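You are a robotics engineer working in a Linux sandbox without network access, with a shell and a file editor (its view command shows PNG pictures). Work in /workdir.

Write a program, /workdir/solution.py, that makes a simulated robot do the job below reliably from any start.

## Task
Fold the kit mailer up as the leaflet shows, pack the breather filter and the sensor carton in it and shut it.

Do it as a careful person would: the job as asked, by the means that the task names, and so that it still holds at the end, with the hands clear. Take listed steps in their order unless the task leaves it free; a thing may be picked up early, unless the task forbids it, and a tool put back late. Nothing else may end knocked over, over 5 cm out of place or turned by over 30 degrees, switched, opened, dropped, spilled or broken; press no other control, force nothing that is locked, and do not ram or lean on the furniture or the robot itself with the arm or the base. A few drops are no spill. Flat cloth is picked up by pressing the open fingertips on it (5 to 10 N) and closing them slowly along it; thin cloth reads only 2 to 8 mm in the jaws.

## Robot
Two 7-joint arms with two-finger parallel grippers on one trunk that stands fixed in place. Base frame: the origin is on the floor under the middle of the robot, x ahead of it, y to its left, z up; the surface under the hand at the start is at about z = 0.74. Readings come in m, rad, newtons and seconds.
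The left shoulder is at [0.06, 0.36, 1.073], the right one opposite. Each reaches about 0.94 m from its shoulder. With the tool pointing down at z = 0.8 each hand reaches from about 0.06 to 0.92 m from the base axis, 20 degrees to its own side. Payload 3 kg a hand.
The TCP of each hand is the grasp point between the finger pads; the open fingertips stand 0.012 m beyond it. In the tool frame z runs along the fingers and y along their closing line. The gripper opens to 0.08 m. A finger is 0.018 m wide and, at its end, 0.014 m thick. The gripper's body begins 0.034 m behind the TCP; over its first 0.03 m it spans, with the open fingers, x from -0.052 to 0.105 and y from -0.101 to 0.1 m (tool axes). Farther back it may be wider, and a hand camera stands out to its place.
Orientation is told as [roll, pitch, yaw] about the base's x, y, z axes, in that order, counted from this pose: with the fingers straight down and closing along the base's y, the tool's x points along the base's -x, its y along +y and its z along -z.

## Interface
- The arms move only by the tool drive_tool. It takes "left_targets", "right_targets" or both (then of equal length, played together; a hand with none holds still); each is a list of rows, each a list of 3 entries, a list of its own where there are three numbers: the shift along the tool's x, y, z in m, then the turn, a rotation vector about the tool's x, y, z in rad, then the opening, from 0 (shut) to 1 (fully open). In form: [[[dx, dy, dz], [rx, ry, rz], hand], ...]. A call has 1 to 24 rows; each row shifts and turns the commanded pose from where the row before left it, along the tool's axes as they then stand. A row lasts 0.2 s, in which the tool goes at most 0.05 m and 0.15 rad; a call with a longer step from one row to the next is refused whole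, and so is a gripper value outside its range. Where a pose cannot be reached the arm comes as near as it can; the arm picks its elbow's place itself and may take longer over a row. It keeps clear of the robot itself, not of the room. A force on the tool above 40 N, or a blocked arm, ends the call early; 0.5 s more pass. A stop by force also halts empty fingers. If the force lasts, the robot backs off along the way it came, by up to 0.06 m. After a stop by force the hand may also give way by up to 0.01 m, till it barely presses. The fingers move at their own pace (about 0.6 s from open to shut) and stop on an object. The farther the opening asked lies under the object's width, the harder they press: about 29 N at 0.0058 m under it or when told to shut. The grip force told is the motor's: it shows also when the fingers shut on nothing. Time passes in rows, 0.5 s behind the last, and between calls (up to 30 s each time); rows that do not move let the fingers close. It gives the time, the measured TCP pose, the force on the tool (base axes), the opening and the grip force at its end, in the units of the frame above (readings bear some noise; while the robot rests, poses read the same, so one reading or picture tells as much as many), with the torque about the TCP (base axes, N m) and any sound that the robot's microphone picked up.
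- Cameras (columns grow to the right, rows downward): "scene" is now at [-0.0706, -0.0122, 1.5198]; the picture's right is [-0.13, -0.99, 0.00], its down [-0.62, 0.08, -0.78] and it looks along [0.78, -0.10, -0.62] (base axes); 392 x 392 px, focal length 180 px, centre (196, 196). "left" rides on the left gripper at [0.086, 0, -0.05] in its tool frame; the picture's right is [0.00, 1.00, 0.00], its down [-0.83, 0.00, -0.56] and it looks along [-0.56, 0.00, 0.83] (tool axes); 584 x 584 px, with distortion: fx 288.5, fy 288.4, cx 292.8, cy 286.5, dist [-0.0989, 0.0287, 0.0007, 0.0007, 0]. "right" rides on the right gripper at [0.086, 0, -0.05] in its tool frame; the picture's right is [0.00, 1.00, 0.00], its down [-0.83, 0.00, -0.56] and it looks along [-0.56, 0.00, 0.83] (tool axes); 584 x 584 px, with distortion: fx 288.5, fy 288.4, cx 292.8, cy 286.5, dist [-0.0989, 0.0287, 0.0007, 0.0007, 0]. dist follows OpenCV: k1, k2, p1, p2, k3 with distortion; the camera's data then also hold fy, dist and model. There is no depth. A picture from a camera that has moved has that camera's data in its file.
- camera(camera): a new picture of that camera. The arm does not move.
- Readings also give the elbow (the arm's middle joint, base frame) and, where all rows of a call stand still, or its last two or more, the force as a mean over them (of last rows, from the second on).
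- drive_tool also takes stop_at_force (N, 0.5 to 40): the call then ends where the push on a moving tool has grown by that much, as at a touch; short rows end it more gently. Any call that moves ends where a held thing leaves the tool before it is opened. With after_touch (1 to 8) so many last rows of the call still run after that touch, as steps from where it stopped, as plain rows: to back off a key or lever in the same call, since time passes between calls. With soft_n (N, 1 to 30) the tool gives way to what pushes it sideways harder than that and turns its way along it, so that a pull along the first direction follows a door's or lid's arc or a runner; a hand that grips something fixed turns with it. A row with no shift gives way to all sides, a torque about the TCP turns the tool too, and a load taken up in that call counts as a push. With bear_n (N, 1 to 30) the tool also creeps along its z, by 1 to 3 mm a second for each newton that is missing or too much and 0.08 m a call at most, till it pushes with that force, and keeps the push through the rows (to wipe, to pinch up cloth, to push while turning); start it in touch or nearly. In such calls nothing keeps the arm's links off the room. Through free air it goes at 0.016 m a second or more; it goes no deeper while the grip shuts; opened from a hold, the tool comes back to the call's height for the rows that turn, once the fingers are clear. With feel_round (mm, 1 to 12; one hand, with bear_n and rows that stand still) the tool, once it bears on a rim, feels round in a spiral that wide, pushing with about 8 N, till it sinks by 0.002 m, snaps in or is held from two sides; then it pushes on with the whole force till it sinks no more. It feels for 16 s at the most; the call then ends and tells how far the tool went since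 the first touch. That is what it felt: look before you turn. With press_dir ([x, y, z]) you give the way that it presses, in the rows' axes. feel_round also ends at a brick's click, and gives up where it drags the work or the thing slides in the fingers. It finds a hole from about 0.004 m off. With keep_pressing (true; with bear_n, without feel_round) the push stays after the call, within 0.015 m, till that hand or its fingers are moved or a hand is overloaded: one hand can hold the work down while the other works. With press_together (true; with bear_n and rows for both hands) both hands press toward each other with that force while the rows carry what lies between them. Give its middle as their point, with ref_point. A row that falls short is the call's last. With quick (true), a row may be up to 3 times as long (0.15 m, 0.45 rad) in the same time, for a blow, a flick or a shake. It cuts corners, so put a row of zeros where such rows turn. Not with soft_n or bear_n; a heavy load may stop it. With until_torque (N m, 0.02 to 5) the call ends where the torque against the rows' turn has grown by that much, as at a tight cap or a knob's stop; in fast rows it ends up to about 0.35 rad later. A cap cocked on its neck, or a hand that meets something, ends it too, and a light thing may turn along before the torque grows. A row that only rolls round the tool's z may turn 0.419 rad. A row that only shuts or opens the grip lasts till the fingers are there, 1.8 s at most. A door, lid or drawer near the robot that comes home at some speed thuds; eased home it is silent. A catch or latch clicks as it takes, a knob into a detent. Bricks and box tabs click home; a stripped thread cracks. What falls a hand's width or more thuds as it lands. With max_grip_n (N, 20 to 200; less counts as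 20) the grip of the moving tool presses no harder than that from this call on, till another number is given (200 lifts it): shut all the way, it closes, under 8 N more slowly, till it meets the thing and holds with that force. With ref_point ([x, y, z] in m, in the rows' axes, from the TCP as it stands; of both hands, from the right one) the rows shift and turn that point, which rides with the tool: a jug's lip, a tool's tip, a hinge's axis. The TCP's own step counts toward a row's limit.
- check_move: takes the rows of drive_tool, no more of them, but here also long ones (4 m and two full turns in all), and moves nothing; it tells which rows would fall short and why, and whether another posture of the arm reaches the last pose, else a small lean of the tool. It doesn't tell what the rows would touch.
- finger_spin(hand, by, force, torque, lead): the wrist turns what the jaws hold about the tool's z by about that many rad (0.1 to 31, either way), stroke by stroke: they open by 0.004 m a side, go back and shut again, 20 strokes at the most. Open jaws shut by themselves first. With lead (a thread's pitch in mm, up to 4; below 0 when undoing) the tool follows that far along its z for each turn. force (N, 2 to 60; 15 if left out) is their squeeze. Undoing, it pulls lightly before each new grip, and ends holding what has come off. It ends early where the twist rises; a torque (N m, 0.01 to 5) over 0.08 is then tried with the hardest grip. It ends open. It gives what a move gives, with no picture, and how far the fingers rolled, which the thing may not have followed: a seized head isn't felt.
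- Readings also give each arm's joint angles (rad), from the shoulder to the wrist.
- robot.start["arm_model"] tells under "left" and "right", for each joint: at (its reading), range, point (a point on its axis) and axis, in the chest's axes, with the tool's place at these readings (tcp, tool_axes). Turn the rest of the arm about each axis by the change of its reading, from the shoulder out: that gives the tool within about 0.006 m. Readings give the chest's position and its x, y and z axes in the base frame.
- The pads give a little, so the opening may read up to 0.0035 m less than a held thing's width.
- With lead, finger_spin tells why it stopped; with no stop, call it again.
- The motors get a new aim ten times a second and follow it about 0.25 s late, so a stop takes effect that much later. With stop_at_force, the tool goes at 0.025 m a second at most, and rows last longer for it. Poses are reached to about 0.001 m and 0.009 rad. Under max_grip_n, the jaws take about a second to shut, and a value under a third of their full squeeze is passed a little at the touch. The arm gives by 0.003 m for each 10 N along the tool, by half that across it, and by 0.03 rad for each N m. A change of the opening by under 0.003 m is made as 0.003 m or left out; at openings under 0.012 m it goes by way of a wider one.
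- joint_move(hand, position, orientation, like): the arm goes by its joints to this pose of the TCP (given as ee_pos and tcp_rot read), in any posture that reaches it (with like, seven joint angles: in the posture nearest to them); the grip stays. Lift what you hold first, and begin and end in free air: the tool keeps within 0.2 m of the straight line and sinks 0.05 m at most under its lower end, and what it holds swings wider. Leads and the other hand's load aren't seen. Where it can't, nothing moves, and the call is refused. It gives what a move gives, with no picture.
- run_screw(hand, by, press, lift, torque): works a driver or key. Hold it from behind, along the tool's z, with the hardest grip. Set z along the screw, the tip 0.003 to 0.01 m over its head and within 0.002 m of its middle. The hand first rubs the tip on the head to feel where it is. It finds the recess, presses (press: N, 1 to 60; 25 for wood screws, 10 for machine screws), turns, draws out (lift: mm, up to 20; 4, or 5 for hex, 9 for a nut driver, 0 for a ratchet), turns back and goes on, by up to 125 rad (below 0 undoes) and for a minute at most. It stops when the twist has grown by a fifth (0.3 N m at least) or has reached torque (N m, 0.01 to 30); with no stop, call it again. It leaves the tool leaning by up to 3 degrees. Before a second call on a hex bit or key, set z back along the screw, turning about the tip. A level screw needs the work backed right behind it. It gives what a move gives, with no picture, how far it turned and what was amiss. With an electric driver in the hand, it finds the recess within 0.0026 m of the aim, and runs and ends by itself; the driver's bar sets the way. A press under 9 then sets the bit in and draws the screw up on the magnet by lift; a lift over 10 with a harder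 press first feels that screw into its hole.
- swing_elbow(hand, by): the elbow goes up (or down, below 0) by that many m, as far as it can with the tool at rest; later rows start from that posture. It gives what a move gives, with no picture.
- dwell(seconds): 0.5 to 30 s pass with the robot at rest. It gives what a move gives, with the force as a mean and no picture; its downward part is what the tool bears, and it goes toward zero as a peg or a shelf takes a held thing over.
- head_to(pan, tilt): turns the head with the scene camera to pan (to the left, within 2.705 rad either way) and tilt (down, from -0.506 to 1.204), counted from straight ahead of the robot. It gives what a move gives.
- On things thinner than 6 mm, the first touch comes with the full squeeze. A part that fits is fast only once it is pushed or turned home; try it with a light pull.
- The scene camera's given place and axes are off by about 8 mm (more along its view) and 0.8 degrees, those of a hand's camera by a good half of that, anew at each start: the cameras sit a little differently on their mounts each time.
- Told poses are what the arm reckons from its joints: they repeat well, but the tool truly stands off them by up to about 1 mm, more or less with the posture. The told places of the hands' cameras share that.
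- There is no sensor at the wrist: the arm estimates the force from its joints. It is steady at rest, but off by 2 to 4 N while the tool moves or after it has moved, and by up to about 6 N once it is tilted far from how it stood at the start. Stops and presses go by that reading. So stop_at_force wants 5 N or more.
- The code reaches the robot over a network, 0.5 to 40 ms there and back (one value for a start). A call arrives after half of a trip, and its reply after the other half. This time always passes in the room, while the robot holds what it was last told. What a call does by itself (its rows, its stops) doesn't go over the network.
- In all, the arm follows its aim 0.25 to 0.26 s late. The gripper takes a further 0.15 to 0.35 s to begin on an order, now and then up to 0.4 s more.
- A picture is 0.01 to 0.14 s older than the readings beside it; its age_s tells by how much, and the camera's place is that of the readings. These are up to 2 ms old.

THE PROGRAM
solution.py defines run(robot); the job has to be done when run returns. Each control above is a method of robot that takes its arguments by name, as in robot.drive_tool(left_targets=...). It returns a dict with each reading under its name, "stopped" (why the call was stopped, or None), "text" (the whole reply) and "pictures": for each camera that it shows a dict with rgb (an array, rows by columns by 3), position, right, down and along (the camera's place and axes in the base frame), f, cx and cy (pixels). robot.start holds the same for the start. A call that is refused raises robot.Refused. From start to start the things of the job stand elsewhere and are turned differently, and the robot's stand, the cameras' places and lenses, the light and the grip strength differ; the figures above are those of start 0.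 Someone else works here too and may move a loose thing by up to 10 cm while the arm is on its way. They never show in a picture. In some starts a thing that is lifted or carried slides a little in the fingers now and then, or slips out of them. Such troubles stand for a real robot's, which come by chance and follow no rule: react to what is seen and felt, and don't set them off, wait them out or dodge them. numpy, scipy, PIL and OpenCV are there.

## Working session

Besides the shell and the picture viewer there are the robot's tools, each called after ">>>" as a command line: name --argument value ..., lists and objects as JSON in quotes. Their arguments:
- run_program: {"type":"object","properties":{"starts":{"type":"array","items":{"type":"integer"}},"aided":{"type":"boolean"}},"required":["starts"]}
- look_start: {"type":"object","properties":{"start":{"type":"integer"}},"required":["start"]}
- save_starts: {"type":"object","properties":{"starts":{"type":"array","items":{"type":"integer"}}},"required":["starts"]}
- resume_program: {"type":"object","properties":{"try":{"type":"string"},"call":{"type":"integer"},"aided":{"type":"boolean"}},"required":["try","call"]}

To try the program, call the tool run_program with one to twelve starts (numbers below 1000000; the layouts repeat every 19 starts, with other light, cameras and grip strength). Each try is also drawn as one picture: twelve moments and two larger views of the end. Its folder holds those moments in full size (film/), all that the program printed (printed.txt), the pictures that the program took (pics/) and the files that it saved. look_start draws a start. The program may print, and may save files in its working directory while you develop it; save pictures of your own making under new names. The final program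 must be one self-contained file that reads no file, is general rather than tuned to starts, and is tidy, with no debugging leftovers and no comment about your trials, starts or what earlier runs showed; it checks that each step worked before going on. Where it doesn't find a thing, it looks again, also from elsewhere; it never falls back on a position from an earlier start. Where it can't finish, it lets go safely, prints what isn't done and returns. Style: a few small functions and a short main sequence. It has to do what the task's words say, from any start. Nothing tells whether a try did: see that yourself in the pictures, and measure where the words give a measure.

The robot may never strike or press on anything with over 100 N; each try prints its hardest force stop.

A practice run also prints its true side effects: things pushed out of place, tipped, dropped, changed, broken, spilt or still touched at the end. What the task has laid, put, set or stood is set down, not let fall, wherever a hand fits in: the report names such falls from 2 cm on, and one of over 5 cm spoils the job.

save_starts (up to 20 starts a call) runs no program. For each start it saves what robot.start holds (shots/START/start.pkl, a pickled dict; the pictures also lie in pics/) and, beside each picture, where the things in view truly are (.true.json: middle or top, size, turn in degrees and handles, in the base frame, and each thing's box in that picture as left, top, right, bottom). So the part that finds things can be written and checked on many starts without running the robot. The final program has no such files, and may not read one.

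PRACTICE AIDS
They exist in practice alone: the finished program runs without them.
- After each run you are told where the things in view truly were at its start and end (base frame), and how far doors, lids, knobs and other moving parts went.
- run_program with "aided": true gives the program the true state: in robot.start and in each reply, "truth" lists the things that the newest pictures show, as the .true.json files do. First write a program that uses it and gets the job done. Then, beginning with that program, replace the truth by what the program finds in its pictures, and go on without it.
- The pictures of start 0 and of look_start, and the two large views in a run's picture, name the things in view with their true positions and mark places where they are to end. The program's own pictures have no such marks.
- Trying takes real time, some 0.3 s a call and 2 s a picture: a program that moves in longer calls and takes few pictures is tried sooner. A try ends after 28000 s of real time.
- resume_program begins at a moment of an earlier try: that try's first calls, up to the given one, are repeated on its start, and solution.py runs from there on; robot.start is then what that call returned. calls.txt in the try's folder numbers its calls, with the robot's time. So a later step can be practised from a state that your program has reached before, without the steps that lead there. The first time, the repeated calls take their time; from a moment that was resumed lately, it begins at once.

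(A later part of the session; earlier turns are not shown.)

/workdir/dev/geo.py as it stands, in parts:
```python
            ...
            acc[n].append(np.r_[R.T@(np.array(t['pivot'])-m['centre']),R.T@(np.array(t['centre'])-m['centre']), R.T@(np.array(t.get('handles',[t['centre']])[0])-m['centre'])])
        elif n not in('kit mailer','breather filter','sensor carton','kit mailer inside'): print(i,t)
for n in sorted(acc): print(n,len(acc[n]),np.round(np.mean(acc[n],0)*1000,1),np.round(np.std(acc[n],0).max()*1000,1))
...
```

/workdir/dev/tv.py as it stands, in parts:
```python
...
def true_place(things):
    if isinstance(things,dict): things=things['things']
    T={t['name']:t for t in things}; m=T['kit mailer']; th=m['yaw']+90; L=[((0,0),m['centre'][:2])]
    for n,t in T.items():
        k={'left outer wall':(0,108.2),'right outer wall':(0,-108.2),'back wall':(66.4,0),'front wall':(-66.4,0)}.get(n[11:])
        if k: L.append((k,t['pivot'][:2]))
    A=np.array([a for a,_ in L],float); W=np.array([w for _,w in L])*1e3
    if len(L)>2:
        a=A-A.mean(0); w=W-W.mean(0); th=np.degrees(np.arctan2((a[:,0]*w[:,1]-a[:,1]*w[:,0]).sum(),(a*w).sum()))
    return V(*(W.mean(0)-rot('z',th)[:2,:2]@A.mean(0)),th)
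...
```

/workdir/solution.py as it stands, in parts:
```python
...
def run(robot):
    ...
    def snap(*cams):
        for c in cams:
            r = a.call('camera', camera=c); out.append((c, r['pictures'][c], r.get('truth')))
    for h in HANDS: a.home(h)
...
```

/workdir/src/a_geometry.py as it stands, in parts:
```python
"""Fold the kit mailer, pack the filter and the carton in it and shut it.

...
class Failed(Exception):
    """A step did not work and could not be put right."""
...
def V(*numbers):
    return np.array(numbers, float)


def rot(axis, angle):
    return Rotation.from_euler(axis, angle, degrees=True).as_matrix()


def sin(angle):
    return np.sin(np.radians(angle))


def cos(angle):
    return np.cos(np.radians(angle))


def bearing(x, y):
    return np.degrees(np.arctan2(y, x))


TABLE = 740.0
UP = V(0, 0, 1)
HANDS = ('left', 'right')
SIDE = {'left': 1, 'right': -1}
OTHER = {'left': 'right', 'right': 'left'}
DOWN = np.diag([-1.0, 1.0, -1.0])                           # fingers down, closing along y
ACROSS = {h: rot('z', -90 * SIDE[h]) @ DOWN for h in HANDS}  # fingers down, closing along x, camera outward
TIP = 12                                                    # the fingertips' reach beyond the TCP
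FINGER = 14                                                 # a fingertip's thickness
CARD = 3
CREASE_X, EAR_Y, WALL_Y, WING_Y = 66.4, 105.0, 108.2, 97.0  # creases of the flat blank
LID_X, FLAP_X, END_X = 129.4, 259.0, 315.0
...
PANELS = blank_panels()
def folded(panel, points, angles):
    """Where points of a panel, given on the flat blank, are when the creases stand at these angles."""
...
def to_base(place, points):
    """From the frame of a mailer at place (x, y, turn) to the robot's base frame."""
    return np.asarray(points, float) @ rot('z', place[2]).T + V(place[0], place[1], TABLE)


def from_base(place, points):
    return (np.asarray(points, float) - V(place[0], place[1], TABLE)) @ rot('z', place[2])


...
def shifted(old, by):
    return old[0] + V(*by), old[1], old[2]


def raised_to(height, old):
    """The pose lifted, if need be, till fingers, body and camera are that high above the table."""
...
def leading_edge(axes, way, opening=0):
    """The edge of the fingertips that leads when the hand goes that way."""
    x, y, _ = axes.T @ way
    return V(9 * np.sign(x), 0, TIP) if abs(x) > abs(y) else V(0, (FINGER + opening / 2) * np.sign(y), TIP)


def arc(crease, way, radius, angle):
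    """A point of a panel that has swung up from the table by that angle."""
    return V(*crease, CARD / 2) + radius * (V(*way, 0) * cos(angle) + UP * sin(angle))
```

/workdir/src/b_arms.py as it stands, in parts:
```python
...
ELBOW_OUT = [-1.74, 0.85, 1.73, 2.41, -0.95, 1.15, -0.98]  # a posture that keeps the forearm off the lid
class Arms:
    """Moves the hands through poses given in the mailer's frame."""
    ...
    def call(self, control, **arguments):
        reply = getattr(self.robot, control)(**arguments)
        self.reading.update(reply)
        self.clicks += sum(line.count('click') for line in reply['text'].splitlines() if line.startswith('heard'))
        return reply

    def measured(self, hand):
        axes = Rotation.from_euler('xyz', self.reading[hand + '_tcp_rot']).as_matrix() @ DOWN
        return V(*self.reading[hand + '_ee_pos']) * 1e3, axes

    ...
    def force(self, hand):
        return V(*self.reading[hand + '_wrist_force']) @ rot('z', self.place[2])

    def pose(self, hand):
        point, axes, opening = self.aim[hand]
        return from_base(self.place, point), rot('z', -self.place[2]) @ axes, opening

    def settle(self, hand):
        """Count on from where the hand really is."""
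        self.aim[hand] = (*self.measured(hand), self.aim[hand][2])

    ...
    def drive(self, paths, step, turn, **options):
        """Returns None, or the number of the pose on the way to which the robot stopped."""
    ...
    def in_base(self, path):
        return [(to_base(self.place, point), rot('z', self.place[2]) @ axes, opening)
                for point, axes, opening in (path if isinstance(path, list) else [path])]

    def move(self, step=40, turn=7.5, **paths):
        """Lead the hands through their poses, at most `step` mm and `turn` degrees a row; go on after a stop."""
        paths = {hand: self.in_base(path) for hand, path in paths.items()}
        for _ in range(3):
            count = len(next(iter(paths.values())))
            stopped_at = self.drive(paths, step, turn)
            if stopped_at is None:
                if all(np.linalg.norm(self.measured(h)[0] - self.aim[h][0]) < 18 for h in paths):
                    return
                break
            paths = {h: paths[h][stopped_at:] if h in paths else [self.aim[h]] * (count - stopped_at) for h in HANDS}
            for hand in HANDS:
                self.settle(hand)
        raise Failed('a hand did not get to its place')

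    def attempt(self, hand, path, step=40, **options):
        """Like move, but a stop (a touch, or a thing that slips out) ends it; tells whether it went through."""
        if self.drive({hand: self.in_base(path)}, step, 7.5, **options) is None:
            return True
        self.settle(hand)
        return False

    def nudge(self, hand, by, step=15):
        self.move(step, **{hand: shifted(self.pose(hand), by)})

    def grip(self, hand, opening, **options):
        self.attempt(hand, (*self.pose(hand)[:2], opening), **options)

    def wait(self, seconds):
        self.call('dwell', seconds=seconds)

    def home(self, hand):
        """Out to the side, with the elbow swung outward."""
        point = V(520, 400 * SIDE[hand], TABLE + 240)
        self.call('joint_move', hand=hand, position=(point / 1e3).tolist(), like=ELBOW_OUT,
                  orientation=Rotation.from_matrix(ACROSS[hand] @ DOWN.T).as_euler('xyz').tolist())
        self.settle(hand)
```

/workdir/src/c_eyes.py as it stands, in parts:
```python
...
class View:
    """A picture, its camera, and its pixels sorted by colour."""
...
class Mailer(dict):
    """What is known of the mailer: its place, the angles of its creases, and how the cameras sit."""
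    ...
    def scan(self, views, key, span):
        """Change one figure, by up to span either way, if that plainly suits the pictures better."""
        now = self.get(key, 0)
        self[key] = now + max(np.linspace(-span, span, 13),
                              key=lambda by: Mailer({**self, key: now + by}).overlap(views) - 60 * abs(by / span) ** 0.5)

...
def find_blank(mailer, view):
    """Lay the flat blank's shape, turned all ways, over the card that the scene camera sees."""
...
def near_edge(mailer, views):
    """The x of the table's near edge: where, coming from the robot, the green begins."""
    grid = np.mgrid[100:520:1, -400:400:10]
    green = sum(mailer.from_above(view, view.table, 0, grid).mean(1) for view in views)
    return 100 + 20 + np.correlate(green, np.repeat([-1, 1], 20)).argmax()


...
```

```bash
cd /workdir; python3 - <<'E'
import re
p='src/a_geometry.py'; s=open(p).read()
s=s.replace('''def bearing(x, y):
    return np.degrees(np.arctan2(y, x))
''','''def bearing(x, y):
    return np.degrees(np.arctan2(y, x))


def blend(at, stations, *rows):
    """Each row's value between its stations."""
    return [np.interp(at, stations, row) for row in rows]
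''')
open(p,'w').write(s)

p='src/b_arms.py'; s=open(p).read()
i=s.index("    def move(self"); j=s.index("    def attempt")
s=s[:i]+'''    def move_both(self, paths, step=40, turn=7.5):
        """Lead the hands through their poses, at most `step` mm and `turn` degrees a row; go on after a stop."""
        paths = {hand: self.in_base(path) for hand, path in paths.items()}
        for _ in range(3):
            count = len(next(iter(paths.values())))
            stopped_at = self.drive(paths, step, turn)
            if stopped_at is None:
                if all(np.linalg.norm(self.measured(h)[0] - self.aim[h][0]) < 18 for h in paths):
                    return
                break
            paths = {h: paths[h][stopped_at:] if h in paths else [self.aim[h]] * (count - stopped_at) for h in HANDS}
            for hand in HANDS:
                self.settle(hand)
        raise Failed('a hand did not get to its place')

    def move(self, hand, path, step=40, turn=7.5):
        self.move_both({hand: path}, step, turn)

'''+s[j:]
s=s.replace("self.move(step, **{hand: shifted(self.pose(hand), by)})","self.move(hand, shifted(self.pose(hand), by), step)")
i=s.index("    def wait(")
s=s[:i]+'''    def pinch(self, hand, layers=1):
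        """Shut the jaws and make sure that so many layers of card lie between them."""
        self.grip(hand, 0)
        if abs(self.width(hand) - layers * CARD) > 1.8:
            raise Failed('the jaws missed the card')

    def wait(self, seconds):
        self.call('dwell', seconds=seconds)

    def home(self, hand):
        """Out to the side, with the elbow swung outward."""
        point = V(520, 400 * SIDE[hand], TABLE + 260)
        self.drive({hand: [(point, ACROSS[hand], None)]}, 45, 8)
        self.call('joint_move', hand=hand, position=(point / 1e3).tolist(), like=ELBOW_OUT,
                  orientation=Rotation.from_matrix(ACROSS[hand] @ DOWN.T).as_euler('xyz').tolist())
        self.settle(hand)
'''
s=s.replace('''    def settle(self, hand):''','''    def height(self, hand):
        """How high the fingertips really are above the table."""
        point, axes = self.measured(hand)
        return point[2] + TIP * axes[2, 2] - TABLE

    def settle(self, hand):''')
open(p,'w').write(s)
E
cat > src/d_job.py <<'E'


# ---------------------------------------------------------------- looking

BASE = V(0, 0, 0)


class Job:
    """The arms and all that has been seen."""

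    def __init__(self, robot):
        self.arms = Arms(robot)
        self.mailer = Mailer()
        self.items = {}
        self.edge = None
        self.holder = None

    def view(self, camera):
        return View(camera, self.arms.call('camera', camera=camera)['pictures'][camera])

    def views_from(self, poses):
        """Bring these hands to rest at their poses and take their pictures."""
        self.arms.move_both({hand: [there, there] for hand, there in poses.items()})
        return [self.view(hand) for hand in poses]

    def look(self, *creases):
        """Measure the mailer's place and these creases with the free hands; later poses count from that place."""
        mailer, arms = self.mailer, self.arms
        hands = [hand for hand in HANDS if hand != self.holder]
        for x in (30, -40, 100):
            arms.place = V(*mailer.place()[:2], np.clip(mailer['turn'], -20, 20))
            views = self.views_from({h: pose((x, 190 * SIDE[h], 380), ACROSS[h], 80) for h in hands}) + [self.view('scene')]
            for span in (90, 30):
                for key in creases:
                    mailer.scan(views, key, span)
                for key in PLACE:
                    mailer.scan(views, key, span / 3 if key == 'turn' else span)
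            if mailer.fit(views, {'x': 15, 'y': 15, 'turn': 5, **dict.fromkeys(creases, 8)}) > 60:
                arms.place = mailer.place()
                return views
        raise Failed('the mailer cannot be made out')

    def expect(self, least, **angles):
        """Look at creases that should now stand at these angles, and fail if one stands under `least`."""
        self.mailer.update(angles)
        self.look(*angles)
        for crease in least:
            if self.mailer[crease] < least[crease]:
                raise Failed(f'the {crease} crease stands at {self.mailer[crease]:.0f} degrees')

    def look_at_item(self, name):
        """Find an item from straight above, searching the table if it is not where it was; returns the hand."""
        arms = self.arms
        arms.place = BASE
        spots = [(x, y) for y in (250, -250, 450, -450) for x in (650, 400)]
        if name in self.items:
            spots = [self.items[name][:2]] + sorted(spots, key=lambda spot: np.linalg.norm(spot - self.items[name][:2]))
        for _ in range(10):
            if not spots:
                break
            x, y = spots.pop(0)
            hand = 'left' if y > 0 else 'right'
            if abs(arms.pose(OTHER[hand])[0][1] - y) < 300:
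                arms.home(OTHER[hand])
            point = within_reach(hand, V(x, y - 86 * SIDE[hand], 290))
            view, = self.views_from({hand: pose(point, ACROSS[hand], 80)})
            seen = find_items(self.mailer, view).get(name)
            if seen is not None:
                self.items[name] = seen
                if np.linalg.norm(seen[:2] - (x, y)) < 35:
                    return hand
                spots.insert(0, seen[:2])
        raise Failed(f'the {name} cannot be found')


def from_shoulder(hand, point):
    return V(point[0] - 60, point[1] - 360 * SIDE[hand], 0)


def within_reach(hand, point):
    way = from_shoulder(hand, point)
    return point - way * max(0, 1 - 700 / np.linalg.norm(way))


def survey(job):
    """Find the blank, the table's edge and the items, and true up the cameras on the blank's outline."""
    arms, mailer = job.arms, job.mailer
    for pan, tilt in ((0, 0.85), (0.25, 0.7), (-0.25, 0.7), (0, 1.0)):
        for hand in HANDS:
            arms.home(hand)
        arms.call('head_to', pan=pan, tilt=tilt)
        scene = job.view('scene')
        mailer.clear()
        if not find_blank(mailer, scene):
            continue
        x, y, _ = to_base(mailer.place(), (60, 0, 0))
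        views = job.views_from({h: pose((x - 80, y + 160 * SIDE[h], 350), DOWN) for h in HANDS})
        views += job.views_from({h: pose((x + 20, y + 230 * SIDE[h], 350), ACROSS[h]) for h in HANDS})
        spreads = {'x': 20, 'y': 20, 'turn': 5}
        mailer.fit(views + [scene], spreads, (24, 12))
        for camera in HANDS + ('scene',):
            spreads.update({(camera, k): 6 if k < 3 else 0.6 for k in range(6)})
            spreads[camera, 'blur'] = 1
        mailer.fit(views + [scene], spreads)
        if all(Mailer(mailer).fit([view], {'x': 0.1}, (3,)) > 60 for view in views + [scene]):
            job.edge = near_edge(mailer, views[2:])
            for view in views:
                job.items.update(find_items(mailer, view))
            return
    raise Failed('the blank cannot be made out')


# ---------------------------------------------------------------- carrying the items

GRIP_HEIGHT = 17.5


def holds(arms, hand, width):
    return arms.reading[hand + '_gripper_force'] > 3 and abs(arms.width(hand) - width) < 5


def pick_up(job, name, hand):
    """Grip an item lightly by its sides; returns the hand's axes that will hold it square to the robot."""
    arms, s = job.arms, SIDE[hand]
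    x, y, turn, width = job.items[name]
    level = rot('z', s * ((s * turn + 130) % 180 - 130))
    way = from_shoulder(hand, (x, y))
    lean = rot('y', -np.clip((np.linalg.norm(way) - 720) / 5, 0, 18) * np.sign(way @ level[:, 0]))
    axes = level @ lean @ DOWN
    view, = job.views_from({hand: pose((x, y, 95), axes, 80)})
    seen = find_items(job.mailer, view).get(name)
    if seen is None or np.linalg.norm(seen[:2] - (x, y)) > 20:
        raise Failed(f'the {name} has been moved')
    on_floor = (np.abs(from_base(job.mailer.place(), (x, y, 0))[:2]) < (CREASE_X, WALL_Y)).all()
    if not arms.attempt(hand, pose((x, y, GRIP_HEIGHT + CARD * on_floor), axes, width + 26), 10, stop_at_force=10):
        raise Failed(f'the fingers met something at the {name}')
    arms.grip(hand, width - 3, max_grip_n=20)
    if not holds(arms, hand, width):
        raise Failed(f'the fingers missed the {name}')
    return lean @ DOWN


def set_down(job, name, hand, way, down):
    """Carry the held item along the way, lower it to its pose and let go of it."""
    arms, width = job.arms, job.items[name][3]
    arrived = arms.attempt(hand, way + [shifted(down, 9 * UP)], 25) and arms.attempt(hand, down, 1.5)
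    job.items[name][:2] = arms.measured(hand)[0][:2]
    held = holds(arms, hand, width)
    if held and not arrived:
        arms.attempt(hand, shifted(arms.pose(hand), (GRIP_HEIGHT - arms.height(hand)) * UP), 5, stop_at_force=6)
    arms.grip(hand, width + 14, max_grip_n=200)
    arms.nudge(hand, (120 - arms.height(hand)) * UP, 30)
    if not (arrived and held):
        raise Failed(f'the {name} did not get to its place')


def stand_aside(job, name):
    """Stand an item out of the way of the blank and the hands, carrying it low."""
    hand = job.look_at_item(name)
    axes = pick_up(job, name, hand)
    spot = V(590, 430 * SIDE[hand])
    if any(np.linalg.norm(seen[:2] - spot) < 130 for other, seen in job.items.items() if other != name):
        spot = V(460, 480 * SIDE[hand])
    down = pose((*spot, GRIP_HEIGHT), axes)
    set_down(job, name, hand, [shifted(job.arms.pose(hand), 14 * UP), shifted(down, 14 * UP)], down)
    job.arms.nudge(hand, 150 * UP, 40)


def pack(job, name):
    """Set an item on the mailer's floor, the filter to the left and the carton to the right."""
    arms, mailer = job.arms, job.mailer
    hand = job.look_at_item(name)
    axes = pick_up(job, name, hand)
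    arms.place = mailer.place()
    start, y = arms.pose(hand), {'filter': 44, 'carton': -42}[name]
    way = [shifted(start, 75 * UP)]
    if abs(start[0][1]) > 290:
        beside = pose((-10, 290 * SIDE[hand], GRIP_HEIGHT + 14), axes)
        way = [shifted(start, 14 * UP), beside, pose((-10, 200 * SIDE[hand], 98), axes)]
    way += [pose((-10, y, 98), axes), pose((0, y, 88), axes)]
    set_down(job, name, hand, way, pose((0, y, GRIP_HEIGHT + CARD), axes))
    arms.move(hand, pose((-40, 290 * SIDE[hand], 150), DOWN))
    for view in job.look('lid'):
        seen = find_items(mailer, view).get(name) if view.camera == hand else None
        if seen is not None and np.linalg.norm(from_base(mailer.place(), (*seen[:2], TABLE)) - (0, y, 0)) < 20:
            return
    raise Failed(f'the {name} is not seen in the mailer')
E
cat > src/e_folding.py <<'E'


# ---------------------------------------------------------------- the front and back walls

def press_on(arms, hand, point, axes, force, sideways=0):
    """Bring the open fingertips down on flat card till they bear on it with that force."""
    on_card = CARD - min((axes @ V(x, y, 0))[2] for x in (-9, 9) for y in (-54, 54))
    arms.move(hand, [pose((*point, 90), axes, 80), pose((*point, on_card + 18), axes)])
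    arms.move(hand, pose((*point, on_card + 3), axes), 5)
    free = arms.force(hand)
    arms.move(hand, pose((*point, on_card - 1.5), axes), 0.5)
    for _ in range(3):
        arms.nudge(hand, np.clip((arms.force(hand) - free - V(sideways, 0, force)) * 0.34, -5, 5), 3)


def slide_blank(job):
    """Slide the blank square to the robot, its front wall over the table's edge."""
    arms, mailer = job.arms, job.mailer
    x = np.clip(430, job.edge + 76, job.edge + 105)
    goal = V(x, np.interp(x, (350, 446), (20, 90)), 0)
    for _ in range(5):
        job.look()
        start = mailer.place()
        if (np.abs(goal - start) < (6, 12, 3)).all():
            return
        arms.nudge('right', rot('z', -start[2]) @ V(0, -100, 0), 40)
        press_on(arms, 'left', (0, 0), rot('z', -start[2] / 2) @ ACROSS['left'], 12)
        point, axes, _ = arms.pose('left')
        arms.place = BASE
        arms.move('left', [(to_base(place, point) - TABLE * UP, rot('z', place[2]) @ axes, None)
                           for place in np.linspace(start, goal, 12)[1:]], 8, 3)
        arms.nudge('left', 60 * UP)
        mailer.update(zip(PLACE, goal))
    raise Failed('the blank does not slide')


def scoop_front(arms, y):
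    """Lift the overhanging front wall on the near finger's pad and pinch it upright."""
    def on_pad(angle, gap):
        lean, opening, depth = blend(angle, (0, 45, 55, 90), (20, 0, 0, 0), (50, 50, 50, 10), (11, 9, 9, 20))
        edge = arc((-CREASE_X, y), (-1, 0), LID_X - CREASE_X + gap, angle) - V(CARD / 2 * sin(angle), 0, 0)
        return pose(edge, rot('y', -lean) @ ACROSS['left'], opening, (0, -opening / 2, TIP - depth))

    arms.move('left', [shifted(on_pad(0, 12), height * UP) for height in (120, 25)])
    arms.move('left', on_pad(0, 12), 8)
    arms.move('left', on_pad(0, -4), 2)
    arms.move('left', [on_pad(a, np.interp(a, (0, 30), (-5, -0.5))) for a in range(5, 91, 5)], 6)
    arms.move('left', pose((-CREASE_X, y, 44), ACROSS['left'], 0), 3)
    arms.pinch('left')


def raise_front(job):
    """Stand the front wall up, bending it far over so that it stays up."""
    def on_pad(angle):
        point = arc((-CREASE_X, 55), (-1, 0), 48, angle) - CARD / 2 * V(sin(angle), 0, cos(angle))
        return pose(point, ACROSS['left'], 30, (0, -15, TIP))

    arms, leaning = job.arms, rot('y', 38) @ DOWN
    arms.move_both({'left': pose((-100, 110, 250), ACROSS['left'], 50), 'right': pose((35, -50, 120), leaning, 80)})
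    press_on(arms, 'right', (25, -5), leaning, 26, 3)
    scoop_front(arms, 55)
    arms.move('right', [shifted(arms.pose('right'), by) for by in ((5, 0, 14), (60, -10, 40))], 15)
    press_on(arms, 'right', (110, -20), leaning, 25)
    arms.grip('left', 30)
    arms.move('left', [on_pad(a) for a in (*range(90, 151, 5), 153, 156)], 5)
    arms.wait(2)
    arms.move('left', [on_pad(a) for a in range(150, 80, -10)] + [pose((-88, 55, 46), ACROSS['left'], 16)], 8)
    arms.nudge('left', 80 * UP)
    arms.nudge('right', 80 * UP)
    job.expect({'front': 55}, front=75)


def prise_up(arms, hand, crease, way, radius, top, axes=DOWN):
    """Press the shut fingertips against the edge of flat card and swing it up, so that it springs back ajar."""
    def at(angle, gap, height):
        point = arc(crease, way, radius(angle), angle) + gap * V(*way, 0) + (height - CARD / 2) * UP
        return pose(point, axes, 0, leading_edge(axes, -V(*way, 0)))

    arms.move(hand, [at(0, 7, height) for height in (80, 15, 3)])
    before = arms.height(hand)
    arms.move(hand, at(0, 7, -2.5), 0.3)
    table = 2.3 - (before - arms.height(hand))
    arms.move(hand, [at(0, 7, table), at(0, -6.5, table)], 1)
    arms.move(hand, at(0, -6.5, 4.5), 1.5)
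    arms.move(hand, [at(a, -6.5, -1.5) for a in np.linspace(0, top, 11)[1:]], radius(0) / 15)
    arms.wait(1)
    arms.move(hand, at(top, 30, 0))


def raise_back(job):
    """Swing the lid and the back wall up by the far edge, and bend the back wall far over."""
    def radius(angle):
        return np.interp(angle, (0, 16, 37, 50, 63, 77, 90), (248.6, 248.3, 247, 245, 242.5, 240, 238))

    def axes(angle):
        return rot('y', np.interp(angle, (25, 60, 90, 122), (-4, 0, 0, 30))) @ DOWN

    def at_edge(angle):
        depth = np.interp(angle, (12, 30, 45, 90), (24, 18, 12, 10))
        return raised_to(2, pose(arc(crease, (1, 0), radius(angle) + 2, angle) - depth * UP, axes(angle), 0, (9, 0, TIP)))

    def on_face(angle, reach):
        point = arc(crease, (1, 0), reach, angle) + CARD / 2 * V(sin(angle), 0, -cos(angle))
        return pose(point, axes(angle), 0, (9, 0, TIP))

    arms, crease, leaning = job.arms, (CREASE_X, -50), rot('x', 15) @ ACROSS['right']
    arms.move_both({'left': pose((200, 60, 200), DOWN, 0), 'right': pose((0, -192, 150), leaning, 80)})
    press_on(arms, 'right', (0, -192), leaning, 25)
    prise_up(arms, 'left', crease, (1, 0), radius, 35, axes(0))
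    arms.move('left', [shifted(at_edge(5), (12, 0, height)) for height in (100, 5)])
    arms.move('left', [shifted(at_edge(5), (gap, 0, 0)) for gap in (12, -4)], 4)
    arms.move('left', [at_edge(a) for a in range(10, 86, 5)] + [on_face(a, 236) for a in range(95, 121, 5)], 22)
    arms.move('left', [on_face(122, 180), on_face(124, 120), on_face(126, 70)], 20)
    arms.move('left', [on_face(a, 56) for a in range(130, 151, 5)], 5)
    arms.move('left', on_face(163, 56), 1)
    arms.wait(2)
    arms.move('left', [on_face(a, 58) for a in (145, 135, 125)], 10)
    arms.move('left', [on_face(122, 120), *(on_face(a, 235) for a in range(120, 74, -10)), on_face(72, 300)], 30)
    arms.home('left')
    arms.nudge('right', 110 * UP)
    arms.home('right')
    job.mailer.update({f'{hand} {end} ear': -20 for hand in HANDS for end in ('front', 'back')})
    job.expect({'back': 75}, back=94, lid=16, front=74, flap=0)


# ---------------------------------------------------------------- holding the mailer

def take_hold(job, hand, way, grip):
    """Pinch upright card and bear down on it; then the other hand lets go."""
    arms = job.arms
    arms.move(hand, way)
    arms.move(hand, (*grip[:2], 20), 3)
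    arms.pinch(hand)
    arms.nudge(hand, -7 * UP, 1.5)
    if job.holder:
        let_go(job)
    job.holder = hand


def let_go(job):
    arms, hand = job.arms, job.holder
    arms.nudge(hand, 7 * UP, 2)
    arms.grip(hand, 34)
    job.holder = None
    arms.nudge(hand, 55 * UP)
    arms.nudge(hand, (-25, 190 * SIDE[hand], 30), 40)


def hold_front(job, hand):
    """Hold the mailer by its front wall, and bring it to where both hands work well."""
    arms, mailer, s = job.arms, job.mailer, SIDE[hand]
    axes = rot('x', -15 * s) @ ACROSS[hand]
    if job.holder != hand:
        way = [pose(point, axes, 60) for point in ((-76, 230 * s, 150), (-76, 60 * s, 100), (-76, 60 * s, 43))]
        take_hold(job, hand, way, pose((-CREASE_X, 60 * s, 43), axes))
        mailer['front'] = 90
    goal = V(min(520, job.edge + 255), 15, 0)
    if (np.abs(mailer.place() - goal) > (20, 20, 5)).any():
        bearing_down = arms.pose(hand)
        arms.nudge(hand, 9 * UP, 2)
        arms.place = goal
        arms.move(hand, shifted(bearing_down, 9 * UP), 12, 3)
        arms.move(hand, bearing_down, 1)
        mailer.update(zip(PLACE, goal))
        job.look('back', 'lid')


def hold_flap(job, hand):
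    """Hold the mailer by the flap of its upright lid."""
    s = SIDE[hand]
    axes = rot('x', -18 * s) @ ACROSS[hand]
    if job.holder != hand:
        point = folded('flap', (FLAP_X + 22, 60 * s, CARD / 2), job.mailer)
        way = [pose(point + by, axes, 70) for by in ((-30, 170 * s, 70), (0, 25 * s, 70), (0, 0, 0))]
        job.mailer.update(lid=90 - job.mailer['back'], flap=0)
        take_hold(job, hand, way, pose(folded('flap', (FLAP_X + 22, 60 * s, CARD / 2), job.mailer), axes))


# ---------------------------------------------------------------- ears and wings

SWING_ANGLES = (-10, 25, 45, 65, 90, 130, 160)
EAR_RADIUS, EAR_HEIGHT = (48, 48, 46, 44, 42, 42, 42), (22, 28, 31, 33, 36, 38, 38)
SWINGS = {  # at those angles: the crease's x and y; the fingertips' radius and height; the hand's turn and leans
    'front ear': ([-CREASE_X] * 7, [EAR_Y] * 7, EAR_RADIUS, EAR_HEIGHT, [90] * 7, [15] * 7, [0] * 7),
    'back ear': ([CREASE_X] * 5 + [70.4, 74.4], [EAR_Y] * 7, EAR_RADIUS, EAR_HEIGHT,
                 (0, 0, 45, 90, 90, 90, 90), (30, 30, 30, 20, 15, 8, 8), (0, 0, 12, 22, 22, 15, 15)),
    'wing': ([68.5] * 7, [WING_Y] * 7, [40] * 7, [150] * 7,
             (0, 0, 30, 70, 90, 90, 90), (20, 20, 20, 20, 15, 10, 10), (0, 0, 5, 15, 20, 15, 15)),
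}


def pushing(hand, part, angle):
    """The shut fingertips on the outer face of an upright ear or wing that stands at this angle."""
    s = SIDE[hand]
    x, y, radius, height, turn, outward, backward = blend(angle, SWING_ANGLES, *SWINGS[part])
    along, normal = V(-np.sign(x) * sin(angle), s * cos(angle), 0), V(np.sign(x) * cos(angle), s * sin(angle), 0)
    axes = rot('x', -s * outward) @ rot('y', -backward) @ rot('z', s * turn) @ ACROSS[hand]
    gap = CARD / 2 + np.abs(normal @ axes[:, :2]) @ (9, FINGER)
    return pose(V(x, s * y, height) + radius * along + gap * normal, axes, 0)


def stand_by(arms, hand, axes):
    arms.move(hand, pose((-30, 270 * SIDE[hand], 140), axes, 0))


def fold_ears(job, hand):
    """Swing this side's ears in, bending them far over so that they stay square."""
    arms = job.arms
    hold_front(job, OTHER[hand])
    for part in ('front ear', 'back ear'):
        if job.mailer[f'{hand} {part}'] < 70:
            start = pushing(hand, part, -38)
            stand_by(arms, hand, start[1])
            arms.move(hand, [shifted(start, (0, 50 * SIDE[hand], 75)), start])
            arms.move(hand, [pushing(hand, part, a) for a in np.arange(-30, 167, 7)], 9)
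            arms.wait(1)
            arms.move(hand, [pushing(hand, part, a) for a in np.linspace(166, 70, 6)], 15)
            arms.nudge(hand, 50 * UP)
    stand_by(arms, hand, DOWN)
    ears = [f'{hand} front ear', f'{hand} back ear']
    job.expect(dict.fromkeys(ears, 70), back=80, lid=job.mailer['lid'], **dict.fromkeys(ears, 90))


def fold_wing(job, hand):
    """Swing a wing of the lid in, bending it far over so that it stays square."""
    arms, s, wing = job.arms, SIDE[hand], f'{hand} wing'
    hold_flap(job, OTHER[hand])
    start = pushing(hand, 'wing', -25)
    arms.move(hand, [shifted(start, (-40, 130 * s, 30)), shifted(start, (0, 60 * s, 20)), start])
    arms.move(hand, [pushing(hand, 'wing', a) for a in np.arange(-17, 173, 7)], 9)
    arms.wait(1)
    for a in (150, 130, 110, 100, 90, 80, 70, 100, 80):
        arms.move(hand, pushing(hand, 'wing', a), 8)
    arms.nudge(hand, (-20, 120 * s, 40), 40)
    job.mailer[wing] = 89


# ---------------------------------------------------------------- the side walls

def right_back_wall(job, hand):
    """Pinch a folded back ear and rock the back wall upright by it."""
    def at(angle, lean, opening, lift=0):
        point = arc((CREASE_X, EAR_Y * SIDE[hand]), (1, 0), 30, angle) + 45 * V(-sin(angle), 0, cos(angle))
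        return pose(point + lift * UP, rot('y', lean) @ DOWN, opening)

    arms, now = job.arms, job.mailer['back']
    arms.move(hand, [pose((-10, 150 * SIDE[hand], 110), DOWN, 44), pose((0, EAR_Y * SIDE[hand], 80), DOWN),
                     at(now, -6, 44, 10), at(now, -6, 44)])
    arms.pinch(hand)
    arms.move(hand, [at((now + 90) / 2, 0, 0), at(90, 0, 0, -3)], 4)
    arms.move(hand, at(90, 24, 0, -3), 4, 3)
    arms.wait(1)
    arms.move(hand, at(90, 0, 0, -3), 4, 3)
    arms.grip(hand, 30)
    arms.nudge(hand, 70 * UP)
    stand_by(arms, hand, DOWN)


def roll_side(arms, hand, x):
    """Swing a side wall up by its edge and roll its inner wall over the ears."""
    def radius(angle):
        return 132.8 - np.interp(angle, (0, 22, 47, 75, 100), (0, 1.2, 3, 5, 6.5))

    def at_edge(angle, gap, depth):
        point = arc(crease, (0, s), radius(angle), angle) + V(0, s * gap, -depth - CARD / 2)
        return raised_to(3, pose(point, rot('x', -18 * s) @ DOWN, 0, (0, -s * FINGER, TIP)))

    def on_inner(outer, top, inner, lean, opening):
        angles = {f'{hand} outer': outer, f'{hand} top': top, f'{hand} inner': inner}
        point = folded(f'{hand} inner', (x, 222.2 * s, 0), angles)
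        return pose(point, rot('x', -lean * s) @ DOWN, opening, (0, -s * (opening / 2 + FINGER), TIP))

    def inner_pad(y, height, opening):
        return pose((x, s * y, height), DOWN, opening, (0, -s * opening / 2, TIP))

    s = SIDE[hand]
    crease = (x, s * WALL_Y)
    prise_up(arms, hand, crease, (0, s), radius, 50)
    arms.move(hand, [at_edge(45, 75, 0), at_edge(25, 40, 0), at_edge(8, 20, 12)])
    arms.move(hand, [at_edge(a, -7, np.interp(a, (8, 80), (12, 15))) for a in range(8, 81, 4)], 10)
    arms.move(hand, [on_inner(78, 17, 15, 10, 0), on_inner(86, 19, 17, 0, 0)], 8)
    arms.move(hand, on_inner(86, 19, 17, 0, 56), 5)
    arms.move(hand, [on_inner(91, a, a, 0, 56) for a in (24, 30, 35, 40, 44.5)], 8)
    arms.move(hand, [inner_pad(68, 55, 56), inner_pad(66, 30, 56)], 6)
    arms.move(hand, [inner_pad(111 - opening, 26, opening) for opening in (48, 40, 32, 24, 16)], 1.5)


def seat_tabs(arms, hand, x, clicks):
    """Squeeze the rolled wall, rock it and press on its top till both tabs have clicked."""
    def at(height, opening, lean=0):
        return pose((x, 104.7 * SIDE[hand], height + 9), rot('y', lean) @ DOWN, opening, (0, 0, TIP - 9))

    for _ in range(4):
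        arms.move(hand, at(26, 0), 3)
        arms.pinch(hand, 3)
        arms.move(hand, at(20, 0), 2)
        if arms.clicks < clicks:
            arms.move(hand, [at(20, 0, lean) for lean in (4, -4, 0)], 2, 2)
        arms.grip(hand, 26)
        arms.move(hand, at(14, 26), 1)
        if arms.clicks >= clicks:
            arms.move(hand, at(24, 40), 3)
            arms.nudge(hand, 70 * UP)
            return
    raise Failed(f'the {hand} tabs do not click')


def lock_side(job, hand):
    arms, mailer = job.arms, job.mailer
    hold_front(job, OTHER[hand])
    stand_by(arms, hand, DOWN)
    if mailer['back'] < 86:
        right_back_wall(job, hand)
    clicks = arms.clicks + 2
    roll_side(arms, hand, -35)
    seat_tabs(arms, hand, -35, clicks)
    stand_by(arms, hand, DOWN)
    mailer.update({'back': 89, f'{hand} outer': 90, f'{hand} top': 90, f'{hand} inner': 90})
    job.expect({}, lid=-4)


def put_down(job):
    """Let go of the mailer and look at it with both hands."""
    if job.holder:
        let_go(job)
    for hand in HANDS:
        job.arms.home(hand)
    job.look('lid')


# ---------------------------------------------------------------- the lid

def crease_flap(job):
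    """Pinch the flap and bend it forward by turning the hand."""
    def at(lid, flap, press):
        angles = {'back': 90, 'lid': lid, 'flap': flap}
        point = folded('flap', (FLAP_X + 22, 60, CARD / 2), angles) - press * V(-sin(lid), 0, cos(lid))
        return pose(point, rot('y', -lid - flap) @ rot('x', -18) @ ACROSS['left'])

    arms = job.arms
    hold_flap(job, 'left')
    arms.move('left', [at(-20 * part, 82 * part, 7 - 3 * part) for part in np.linspace(0, 1, 11)], 10, 4.5)
    arms.wait(1)
    arms.move('left', [at(*stop) for stop in ((-15, 68, 3), (-10, 54, 2), (-6, 42, 0))], 10, 4.5)
    arms.grip('left', 30)
    job.holder = None
    arms.nudge('left', -50 * arms.pose('left')[1][:, 2], 25)
    arms.move('left', pose((-40, 230, 280), ACROSS['left']))
    job.expect({'flap': 25, 'left wing': 84, 'right wing': 84}, lid=-6, flap=42, **{'left wing': 89, 'right wing': 89})


def straddling(lid, flap, on_flap, on_lid, gap=0):
    """One fingertip on the flap and one on the lid, each that far from the crease between them."""
    angles = {'back': 90, 'lid': lid, 'flap': flap}
    front, rear = folded('flap', (FLAP_X + on_flap, 0, 0), angles), folded('lid', (FLAP_X - on_lid, 0, -gap), angles)
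    lean = bearing(rear[0] - front[0], front[2] - rear[2])
    return pose((front + rear) / 2, rot('y', lean) @ ACROSS['left'], np.linalg.norm(rear - front))


def shut_lid(job):
    """Fold the flap under, swing the lid down with it, let the flap in behind the front wall and press home."""
    def on_flap_tip(flap):
        point = folded('flap', (END_X, 0, 0), {'back': 90, 'lid': lid, 'flap': flap})
        return pose(point, rot('y', -lid) @ ACROSS['left'], 54, (0, -37, TIP))

    def on_lid(angle, lean, opening, lift=0):
        point = folded('lid', (FLAP_X - 58, 0, 0), {'back': 90, 'lid': angle}) + lift * UP
        return pose(point, rot('y', lean) @ ACROSS['left'], opening, (0, opening / 2, TIP))

    arms, mailer = job.arms, job.mailer
    lid, flap = mailer['back'] + mailer['lid'] - 90, mailer['flap']
    arms.move('left', [shifted(on_flap_tip(flap), height * UP) for height in (50, 10)])
    arms.move('left', [on_flap_tip(a) for a in np.linspace(flap, 90, 6)], 4)
    folding = ((100, 46, 12, 3), (110, 45, 22, 1.5), (120, 43, 33), (128, 42, 42))
    arms.move('left', [straddling(lid, *stop) for stop in folding], 4, 4.5)
    arms.move('left', [straddling(a, 128, 42, 42) for a in np.linspace(lid, 68, 17)[1:]], 8, 3.5)
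    letting_in = ((69, 120, 36, 45), (71, 112, 29, 49), (73, 104, 21, 54), (74, 92, 12, 58))
    arms.move('left', [straddling(*stop) for stop in letting_in] + [on_lid(74, 10, 72), on_lid(74, 18, 72)], 4, 3.5)
    arms.move('left', [on_lid(78, 14, 60), on_lid(84, 8, 52), on_lid(90, 0, 48)], 3, 3.5)
    arms.move('left', on_lid(90, 0, 48, -6), 1)
    arms.move('left', on_lid(90, 0, 48, 15), 3)
    arms.nudge('left', 100 * UP)
    mailer['flap'] = 90
    job.expect({'lid': 86}, lid=90)
E
cat > src/f_main.py <<'E'


# ---------------------------------------------------------------- the job

STEPS = (
    ('find the blank', survey),
    ('stand the carton aside', stand_aside, 'carton'),
    ('stand the filter aside', stand_aside, 'filter'),
    ('lay the blank square', slide_blank),
    ('raise the front wall', raise_front),
    ('raise the back wall', raise_back),
    ('fold the left ears', fold_ears, 'left'),
    ('fold the right ears', fold_ears, 'right'),
    ('lock the right side wall', lock_side, 'right'),
    ('lock the left side wall', lock_side, 'left'),
    ('let go of the tray', put_down),
    ('pack the carton', pack, 'carton'),
    ('pack the filter', pack, 'filter'),
    ('fold the left wing', fold_wing, 'left'),
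    ('fold the right wing', fold_wing, 'right'),
    ('fold the flap', crease_flap),
    ('shut the lid', shut_lid),
)


def withdraw(job):
    """Let go of everything and take both hands out of the way."""
    arms = job.arms
    job.holder = None
    for hand in HANDS:
        arms.settle(hand)
        if arms.reading[hand + '_gripper_force'] > 3:
            arms.grip(hand, min(80, arms.width(hand) + 20), max_grip_n=200)
        if arms.height(hand) < 270:
            start = arms.pose(hand)
            back = shifted(start, -70 * start[1][:, 2])
            arms.attempt(hand, [back, shifted(back, (0, 30 * SIDE[hand], max(0, 280 - back[0][2])))], 25)
    for hand in HANDS:
        arms.home(hand)


def perform(job, name, step, *arguments):
    """Do a step, starting it afresh when it fails; tells whether it is done."""
    for attempt in range(4):
        try:
            if attempt and job.edge:
                job.look(*(crease for crease in PANELS if crease in job.mailer))
            step(job, *arguments)
            return True
        except (Failed, job.arms.robot.Refused) as trouble:
            print(f'{name}: {trouble}')
            withdraw(job)
    return False


def run(robot):
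    job = Job(robot)
    for number, step in enumerate(STEPS):
        if not perform(job, *step):
            print('Not done:', ', '.join(name for name, *_ in STEPS[number:]))
            return
    withdraw(job)
    print('The mailer is folded, packed and shut.')
E
cat > dev/hook.py <<'E'


# ================================================================ dev hook
import pickle, base64, inspect, time
np.set_printoptions(suppress=True, precision=1)
def log(*a):
    with open('log.txt', 'a') as f: print(*a, file=f)
NAMES = {'front wall': 'front', 'back wall': 'back', 'lid': 'lid', 'tuck flap': 'flap'}
for _h in HANDS:
    NAMES.update({f'{_h} front ear': f'{_h} front ear', f'{_h} back ear': f'{_h} back ear', f'{_h} outer wall': f'{_h} outer', f'{_h} wall top': f'{_h} top', f'{_h} inner wall': f'{_h} inner', f'{_h} lid wing': f'{_h} wing'})
ab = lambda n: ''.join(w[0] for w in n.split()) if ' ' in n else n
class D: n = 0; A = {}; shown = {}; place = None; items = {}; pics = []; step = ''; told = V(0, 0, 0)
def digest(reply):
    T = reply.get('truth') or []
    if isinstance(T, dict): T = T['things']
    T = {t['name']: t for t in T}
    D.A.update({NAMES[n[11:]]: t['now'] for n, t in T.items() if 'now' in t and n[11:] in NAMES})
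    for k, n in (('filter', 'breather filter'), ('carton', 'sensor carton')):
        if n in T: D.items[k] = V(*(V(*T[n]['centre']) * 1e3 - TABLE * UP), T[n]['yaw'], T[n]['tilt'])
    if 'kit mailer' in T:
        m = T['kit mailer']; th = m['yaw'] + 90; L = [((0, 0), m['centre'][:2])]
        for n, t in T.items():
            k = {'left outer wall': (0, 108.2), 'right outer wall': (0, -108.2), 'back wall': (66.4, 0), 'front wall': (-66.4, 0)}.get(n[11:])
            if k: L.append((k, t['pivot'][:2]))
        A = np.array([a for a, _ in L], float); W = np.array([w for _, w in L]) * 1e3
        if len(L) > 2:
            a = A - A.mean(0); w = W - W.mean(0); th = bearing((a * w).sum(), (a[:, 0] * w[:, 1] - a[:, 1] * w[:, 0]).sum())
        D.place = V(*(W.mean(0) - rot('z', th)[:2, :2] @ A.mean(0)), th); D.tilt = m['tilt']
def dplace(a, b):
    d = a - b; d[2] = (d[2] + 180) % 360 - 180; return d
def caller():
    for f in inspect.stack()[2:]:
        if f.function not in ('move', 'move_both', 'drive', 'call', 'attempt', 'nudge', 'grip', 'pinch', 'wait', '_call', '_drive', '<listcomp>', '<dictcomp>', 'note'): return f'{f.function}:{f.lineno}'
_call0 = Arms.call
def _call(self, control, **kw):
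    r = _call0(self, control, **kw); D.n += 1; digest(r)
    notes = [l for l in r['text'].split('\n') if re.match('heard|stopped|.* hand out of', l)]
    if notes: log(f'  {D.n} !', caller(), *[n[:150] for n in notes])
    if control == 'camera': D.pics.append((kw['camera'], r['pictures'][kw['camera']]))
    return r
Arms.call = _call
def _samples(poly):
    c = np.array(poly, np.float32); lo, hi = c.min(0), c.max(0)
    pts = [(x, y) for x in np.arange(lo[0], hi[0], 10) for y in np.arange(lo[1], hi[1], 10) if cv2.pointPolygonTest(c, (float(x), float(y)), False) >= 0]
    for a, d in zip(c, np.roll(c, -1, 0)): pts += list(np.linspace(a, d, 2 + int(np.linalg.norm(d - a) / 5)))
    return np.c_[np.array(pts), np.full(len(pts), 1.5)]
SAMPLES = {n: _samples(v[3]) for n, v in PANELS.items()}
BOXES = {'body': ((0, 0, -73), (22, 102, 39)), 'link': ((0, 0, -160), (36, 36, 60)), 'cam': ((90, 0, -68), (17, 13, 17))}
_drive0 = Arms.drive
def _drive(self, paths, step, turn, **o):
    before = dict(self.aim); near = {}
    if D.place is not None and step > 14:
        names = list(SAMPLES); cloud = np.vstack([to_base(D.place, folded(n, SAMPLES[n], D.A)) for n in names]); owner = np.repeat(names, [len(SAMPLES[n]) for n in names])
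        for h, path in paths.items():
            p0, R0, g = before[h]
            for p, R, g1 in path:
                g = g if g1 is None else g1
                rv = Rotation.from_matrix(R0.T @ R).as_rotvec(); m = 1 + int(max(np.linalg.norm(p - p0) / 20, np.linalg.norm(rv) / .15))
                for f in np.arange(1, m + 1) / m:
                    q = (cloud - p0 - f * (p - p0)) @ (R0 @ Rotation.from_rotvec(rv * f).as_matrix())
                    for part, (c, e) in BOXES.items():
                        d = np.abs(q - c) - e; d = np.linalg.norm(np.maximum(d, 0), axis=1) + np.minimum(d.max(1), 0) - 1.5; i = d.argmin()
                        key = f'{h[0]}.{part}/{ab(owner[i])}'
                        if d[i] < near.get(key, 0): near[key] = d[i]
                p0, R0 = p, R
    out = _drive0(self, paths, step, turn, **o)
    ch = [f'{ab(n)}={a:.0f}' for n, a in D.A.items() if abs(a - D.shown.get(n, 0)) > 2.5]
    D.shown.update({n: a for n, a in D.A.items() if abs(a - D.shown.get(n, 0)) > 2.5})
    if D.place is not None and np.abs(dplace(D.place, D.told)).max() > 2:
        D.told = D.place; ch.append(f'@{D.place}' + (f' t{D.tilt}' if D.tilt > 1 else ''))
    F = [f'{h[0]}{from_base(self.place, self.measured(h)[0] + TIP * self.measured(h)[1][:, 2]).round()} F{self.force(h).round()}' for h in paths]
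    if ch or near or VERBOSE(D.step) or any(np.linalg.norm(self.force(h)) > 32 for h in paths):
        log(f'  {D.n}', caller(), *ch, *F, *[f'NEAR {k} {d:.0f}' for k, d in near.items()])
    return out
Arms.drive = _drive
_look0 = Job.look
def _look(self, *creases):
    t = time.process_time(); before = dict(self.mailer)
    try: return _look0(self, *creases)
    finally:
        m = self.mailer
        log(f'  {D.n} LOOK', m.place(), 'err', dplace(m.place(), D.place) if D.place is not None else '', *[f"{ab(c)}={m[c]:.0f}({D.A.get(c, np.nan):.0f})" for c in creases], f'n={D.inliers} {time.process_time() - t:.0f}s')
        pickle.dump(dict(before=before, after=dict(m), creases=creases, pics=D.pics[-3 + bool(self.holder):], A=dict(D.A), place=D.place, items=dict(D.items)), open(f'look{D.n:03d}.pkl', 'wb'))
Job.look = _look
_fit0 = Mailer.fit
def _fit(self, *a, **k):
    D.inliers = _fit0(self, *a, **k); return D.inliers
Mailer.fit = _fit
_items0 = find_items
def find_items(mailer, view):
    r = _items0(mailer, view)
    log(f'  {D.n} items', *[f'{k} {v} ' + (f'err{v[:2] - D.items[k][:2]} {(v[2] - D.items[k][3] + 90) % 180 - 90:.0f} z{D.items[k][2]:.0f}' if k in D.items else '') for k, v in r.items()])
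    pickle.dump(dict(mailer=dict(mailer), pic=[p for p in D.pics[-6:] if np.allclose(V(*p[1]['position']) * 1e3, view.position)][-1], items=dict(D.items)), open(f'item{D.n:03d}_{view.camera}_{int(view.position[0])}.pkl', 'wb'))
    return r
_withdraw0 = withdraw
def withdraw(job):
    log(f'  {D.n} WITHDRAW')
    if not RETRY and D.step != 'end':
        job.view('scene'); raise SystemExit
    _withdraw0(job)
def print(*a, file=None, _p=print):
    if file is None: log('PRINT', *a)
    _p(*a, file=file)
def run(robot):
    job = Job(robot); first = 0; digest(robot.start)
    if STATE:
        S = pickle.loads(base64.b64decode(STATE)); first = S['first']; D.n = S['n']; D.A = {**S['A'], **D.A}; D.shown = dict(D.A)
        job.mailer.update(S['mailer']); job.items, job.edge, job.holder = S['items'], S['edge'], S['holder']; job.arms.aim, job.arms.place = S['aim'], S['place']
    try:
        for number in range(first, len(STEPS)):
            D.step = STEPS[number][0]
            log(f'== {number} {D.step} call {D.n} t={job.arms.reading["clock"]:.0f}', *([f'edge {job.edge} err', dplace(job.mailer.place(), D.place) if D.place is not None else job.mailer.place()] if number == 1 else []))
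            pickle.dump(dict(first=number, n=D.n, A=D.A, mailer=dict(job.mailer), items=job.items, edge=job.edge, holder=job.holder, aim=job.arms.aim, place=job.arms.place), open(f'state{number}.pkl', 'wb'))
            if number == LAST: return
            if not perform(job, *STEPS[number]): log('GAVE UP'); return
        D.step = 'end'; withdraw(job); job.view('scene')
        log('DONE', job.arms.reading['clock'], {ab(k): round(v) for k, v in D.A.items()}, D.items)
    except SystemExit: pass
E
cat > mk2 <<'E'
#!/usr/bin/env python3
"""mk2 [final] [last=N] [retry] [from=RUN:step] [v=word,word]"""
import sys,glob,base64,pickle,ast
a=dict((x.split('=',1)+[True])[:2] for x in sys.argv[1:])
s=''.join(open(f).read() for f in sorted(glob.glob('/workdir/src/*.py')))
if 'final' not in a:
    state=None
    if 'from' in a:
        r,k=a['from'].split(':'); raw=open(glob.glob(f'/workdir/runs/{r}*/state{k}.pkl')[0],'rb').read(); state=base64.b64encode(raw).decode(); print('resume at call',pickle.loads(raw)['n'])
    s+=open('/workdir/dev/hook.py').read()+f"STATE={state!r}\nLAST={int(a.get('last',99))}\nRETRY={'retry' in a}\nVERBOSE=lambda step: any(w in step for w in {str(a.get('v','#')).split(',')!r})\n"
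    if 'extra' in a: s+=open(a['extra']).read()
ast.parse(s); open('/workdir/solution.py','w').write(s)
E
chmod +x mk2; ./mk2 last=6 v=front; python3 -c "
exec(open('/workdir/solution.py').read())"; python3 -m pyflakes solution.py 2>&1 | head; grep -h "kit mailer.*flap" -o -r shots/1/pics/*.true.json | sort | uniq | head -3 | cut -c1-100; grep -ho '"name": "[^"]*"' shots/*/pics/*.true.json | sort | uniq -c
```

```text
python3.13: No module named pyflakes
kit mailer", "centre": [0.424, 0.019, 0.741], "size": [0.216, 0.133, 0.003], "yaw": -78.0, "tilt": 0
kit mailer", "centre": [0.424, 0.019, 0.741], "size": [0.216, 0.133, 0.003], "yaw": -78.0, "tilt": 0
kit mailer", "centre": [0.424, 0.019, 0.741], "size": [0.216, 0.133, 0.003], "yaw": -78.0, "tilt": 0
    114 "name": "breather filter"
      6 "name": "clipboard"
     78 "name": "kit mailer back wall"
     51 "name": "kit mailer front wall"
    114 "name": "kit mailer inside"
     93 "name": "kit mailer left back ear"
     66 "name": "kit mailer left front ear"
     84 "name": "kit mailer left inner wall"
     72 "name": "kit mailer left lid wing"
     75 "name": "kit mailer left outer wall"
     75 "name": "kit mailer left wall top"
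     72 "name": "kit mailer lid"
    108 "name": "kit mailer right back ear"
     72 "name": "kit mailer right front ear"
     93 "name": "kit mailer right inner wall"
     96 "name": "kit mailer right lid wing"
     99 "name": "kit mailer right outer wall"
     99 "name": "kit mailer right wall top"
     51 "name": "kit mailer tuck flap"
    114 "name": "kit mailer"
      3 "name": "label roll"
     18 "name": "leaflet"
    114 "name": "sensor carton"
```

```bash
cd /workdir; ./mk2 v=front,wing
```

```text
(no output)
```

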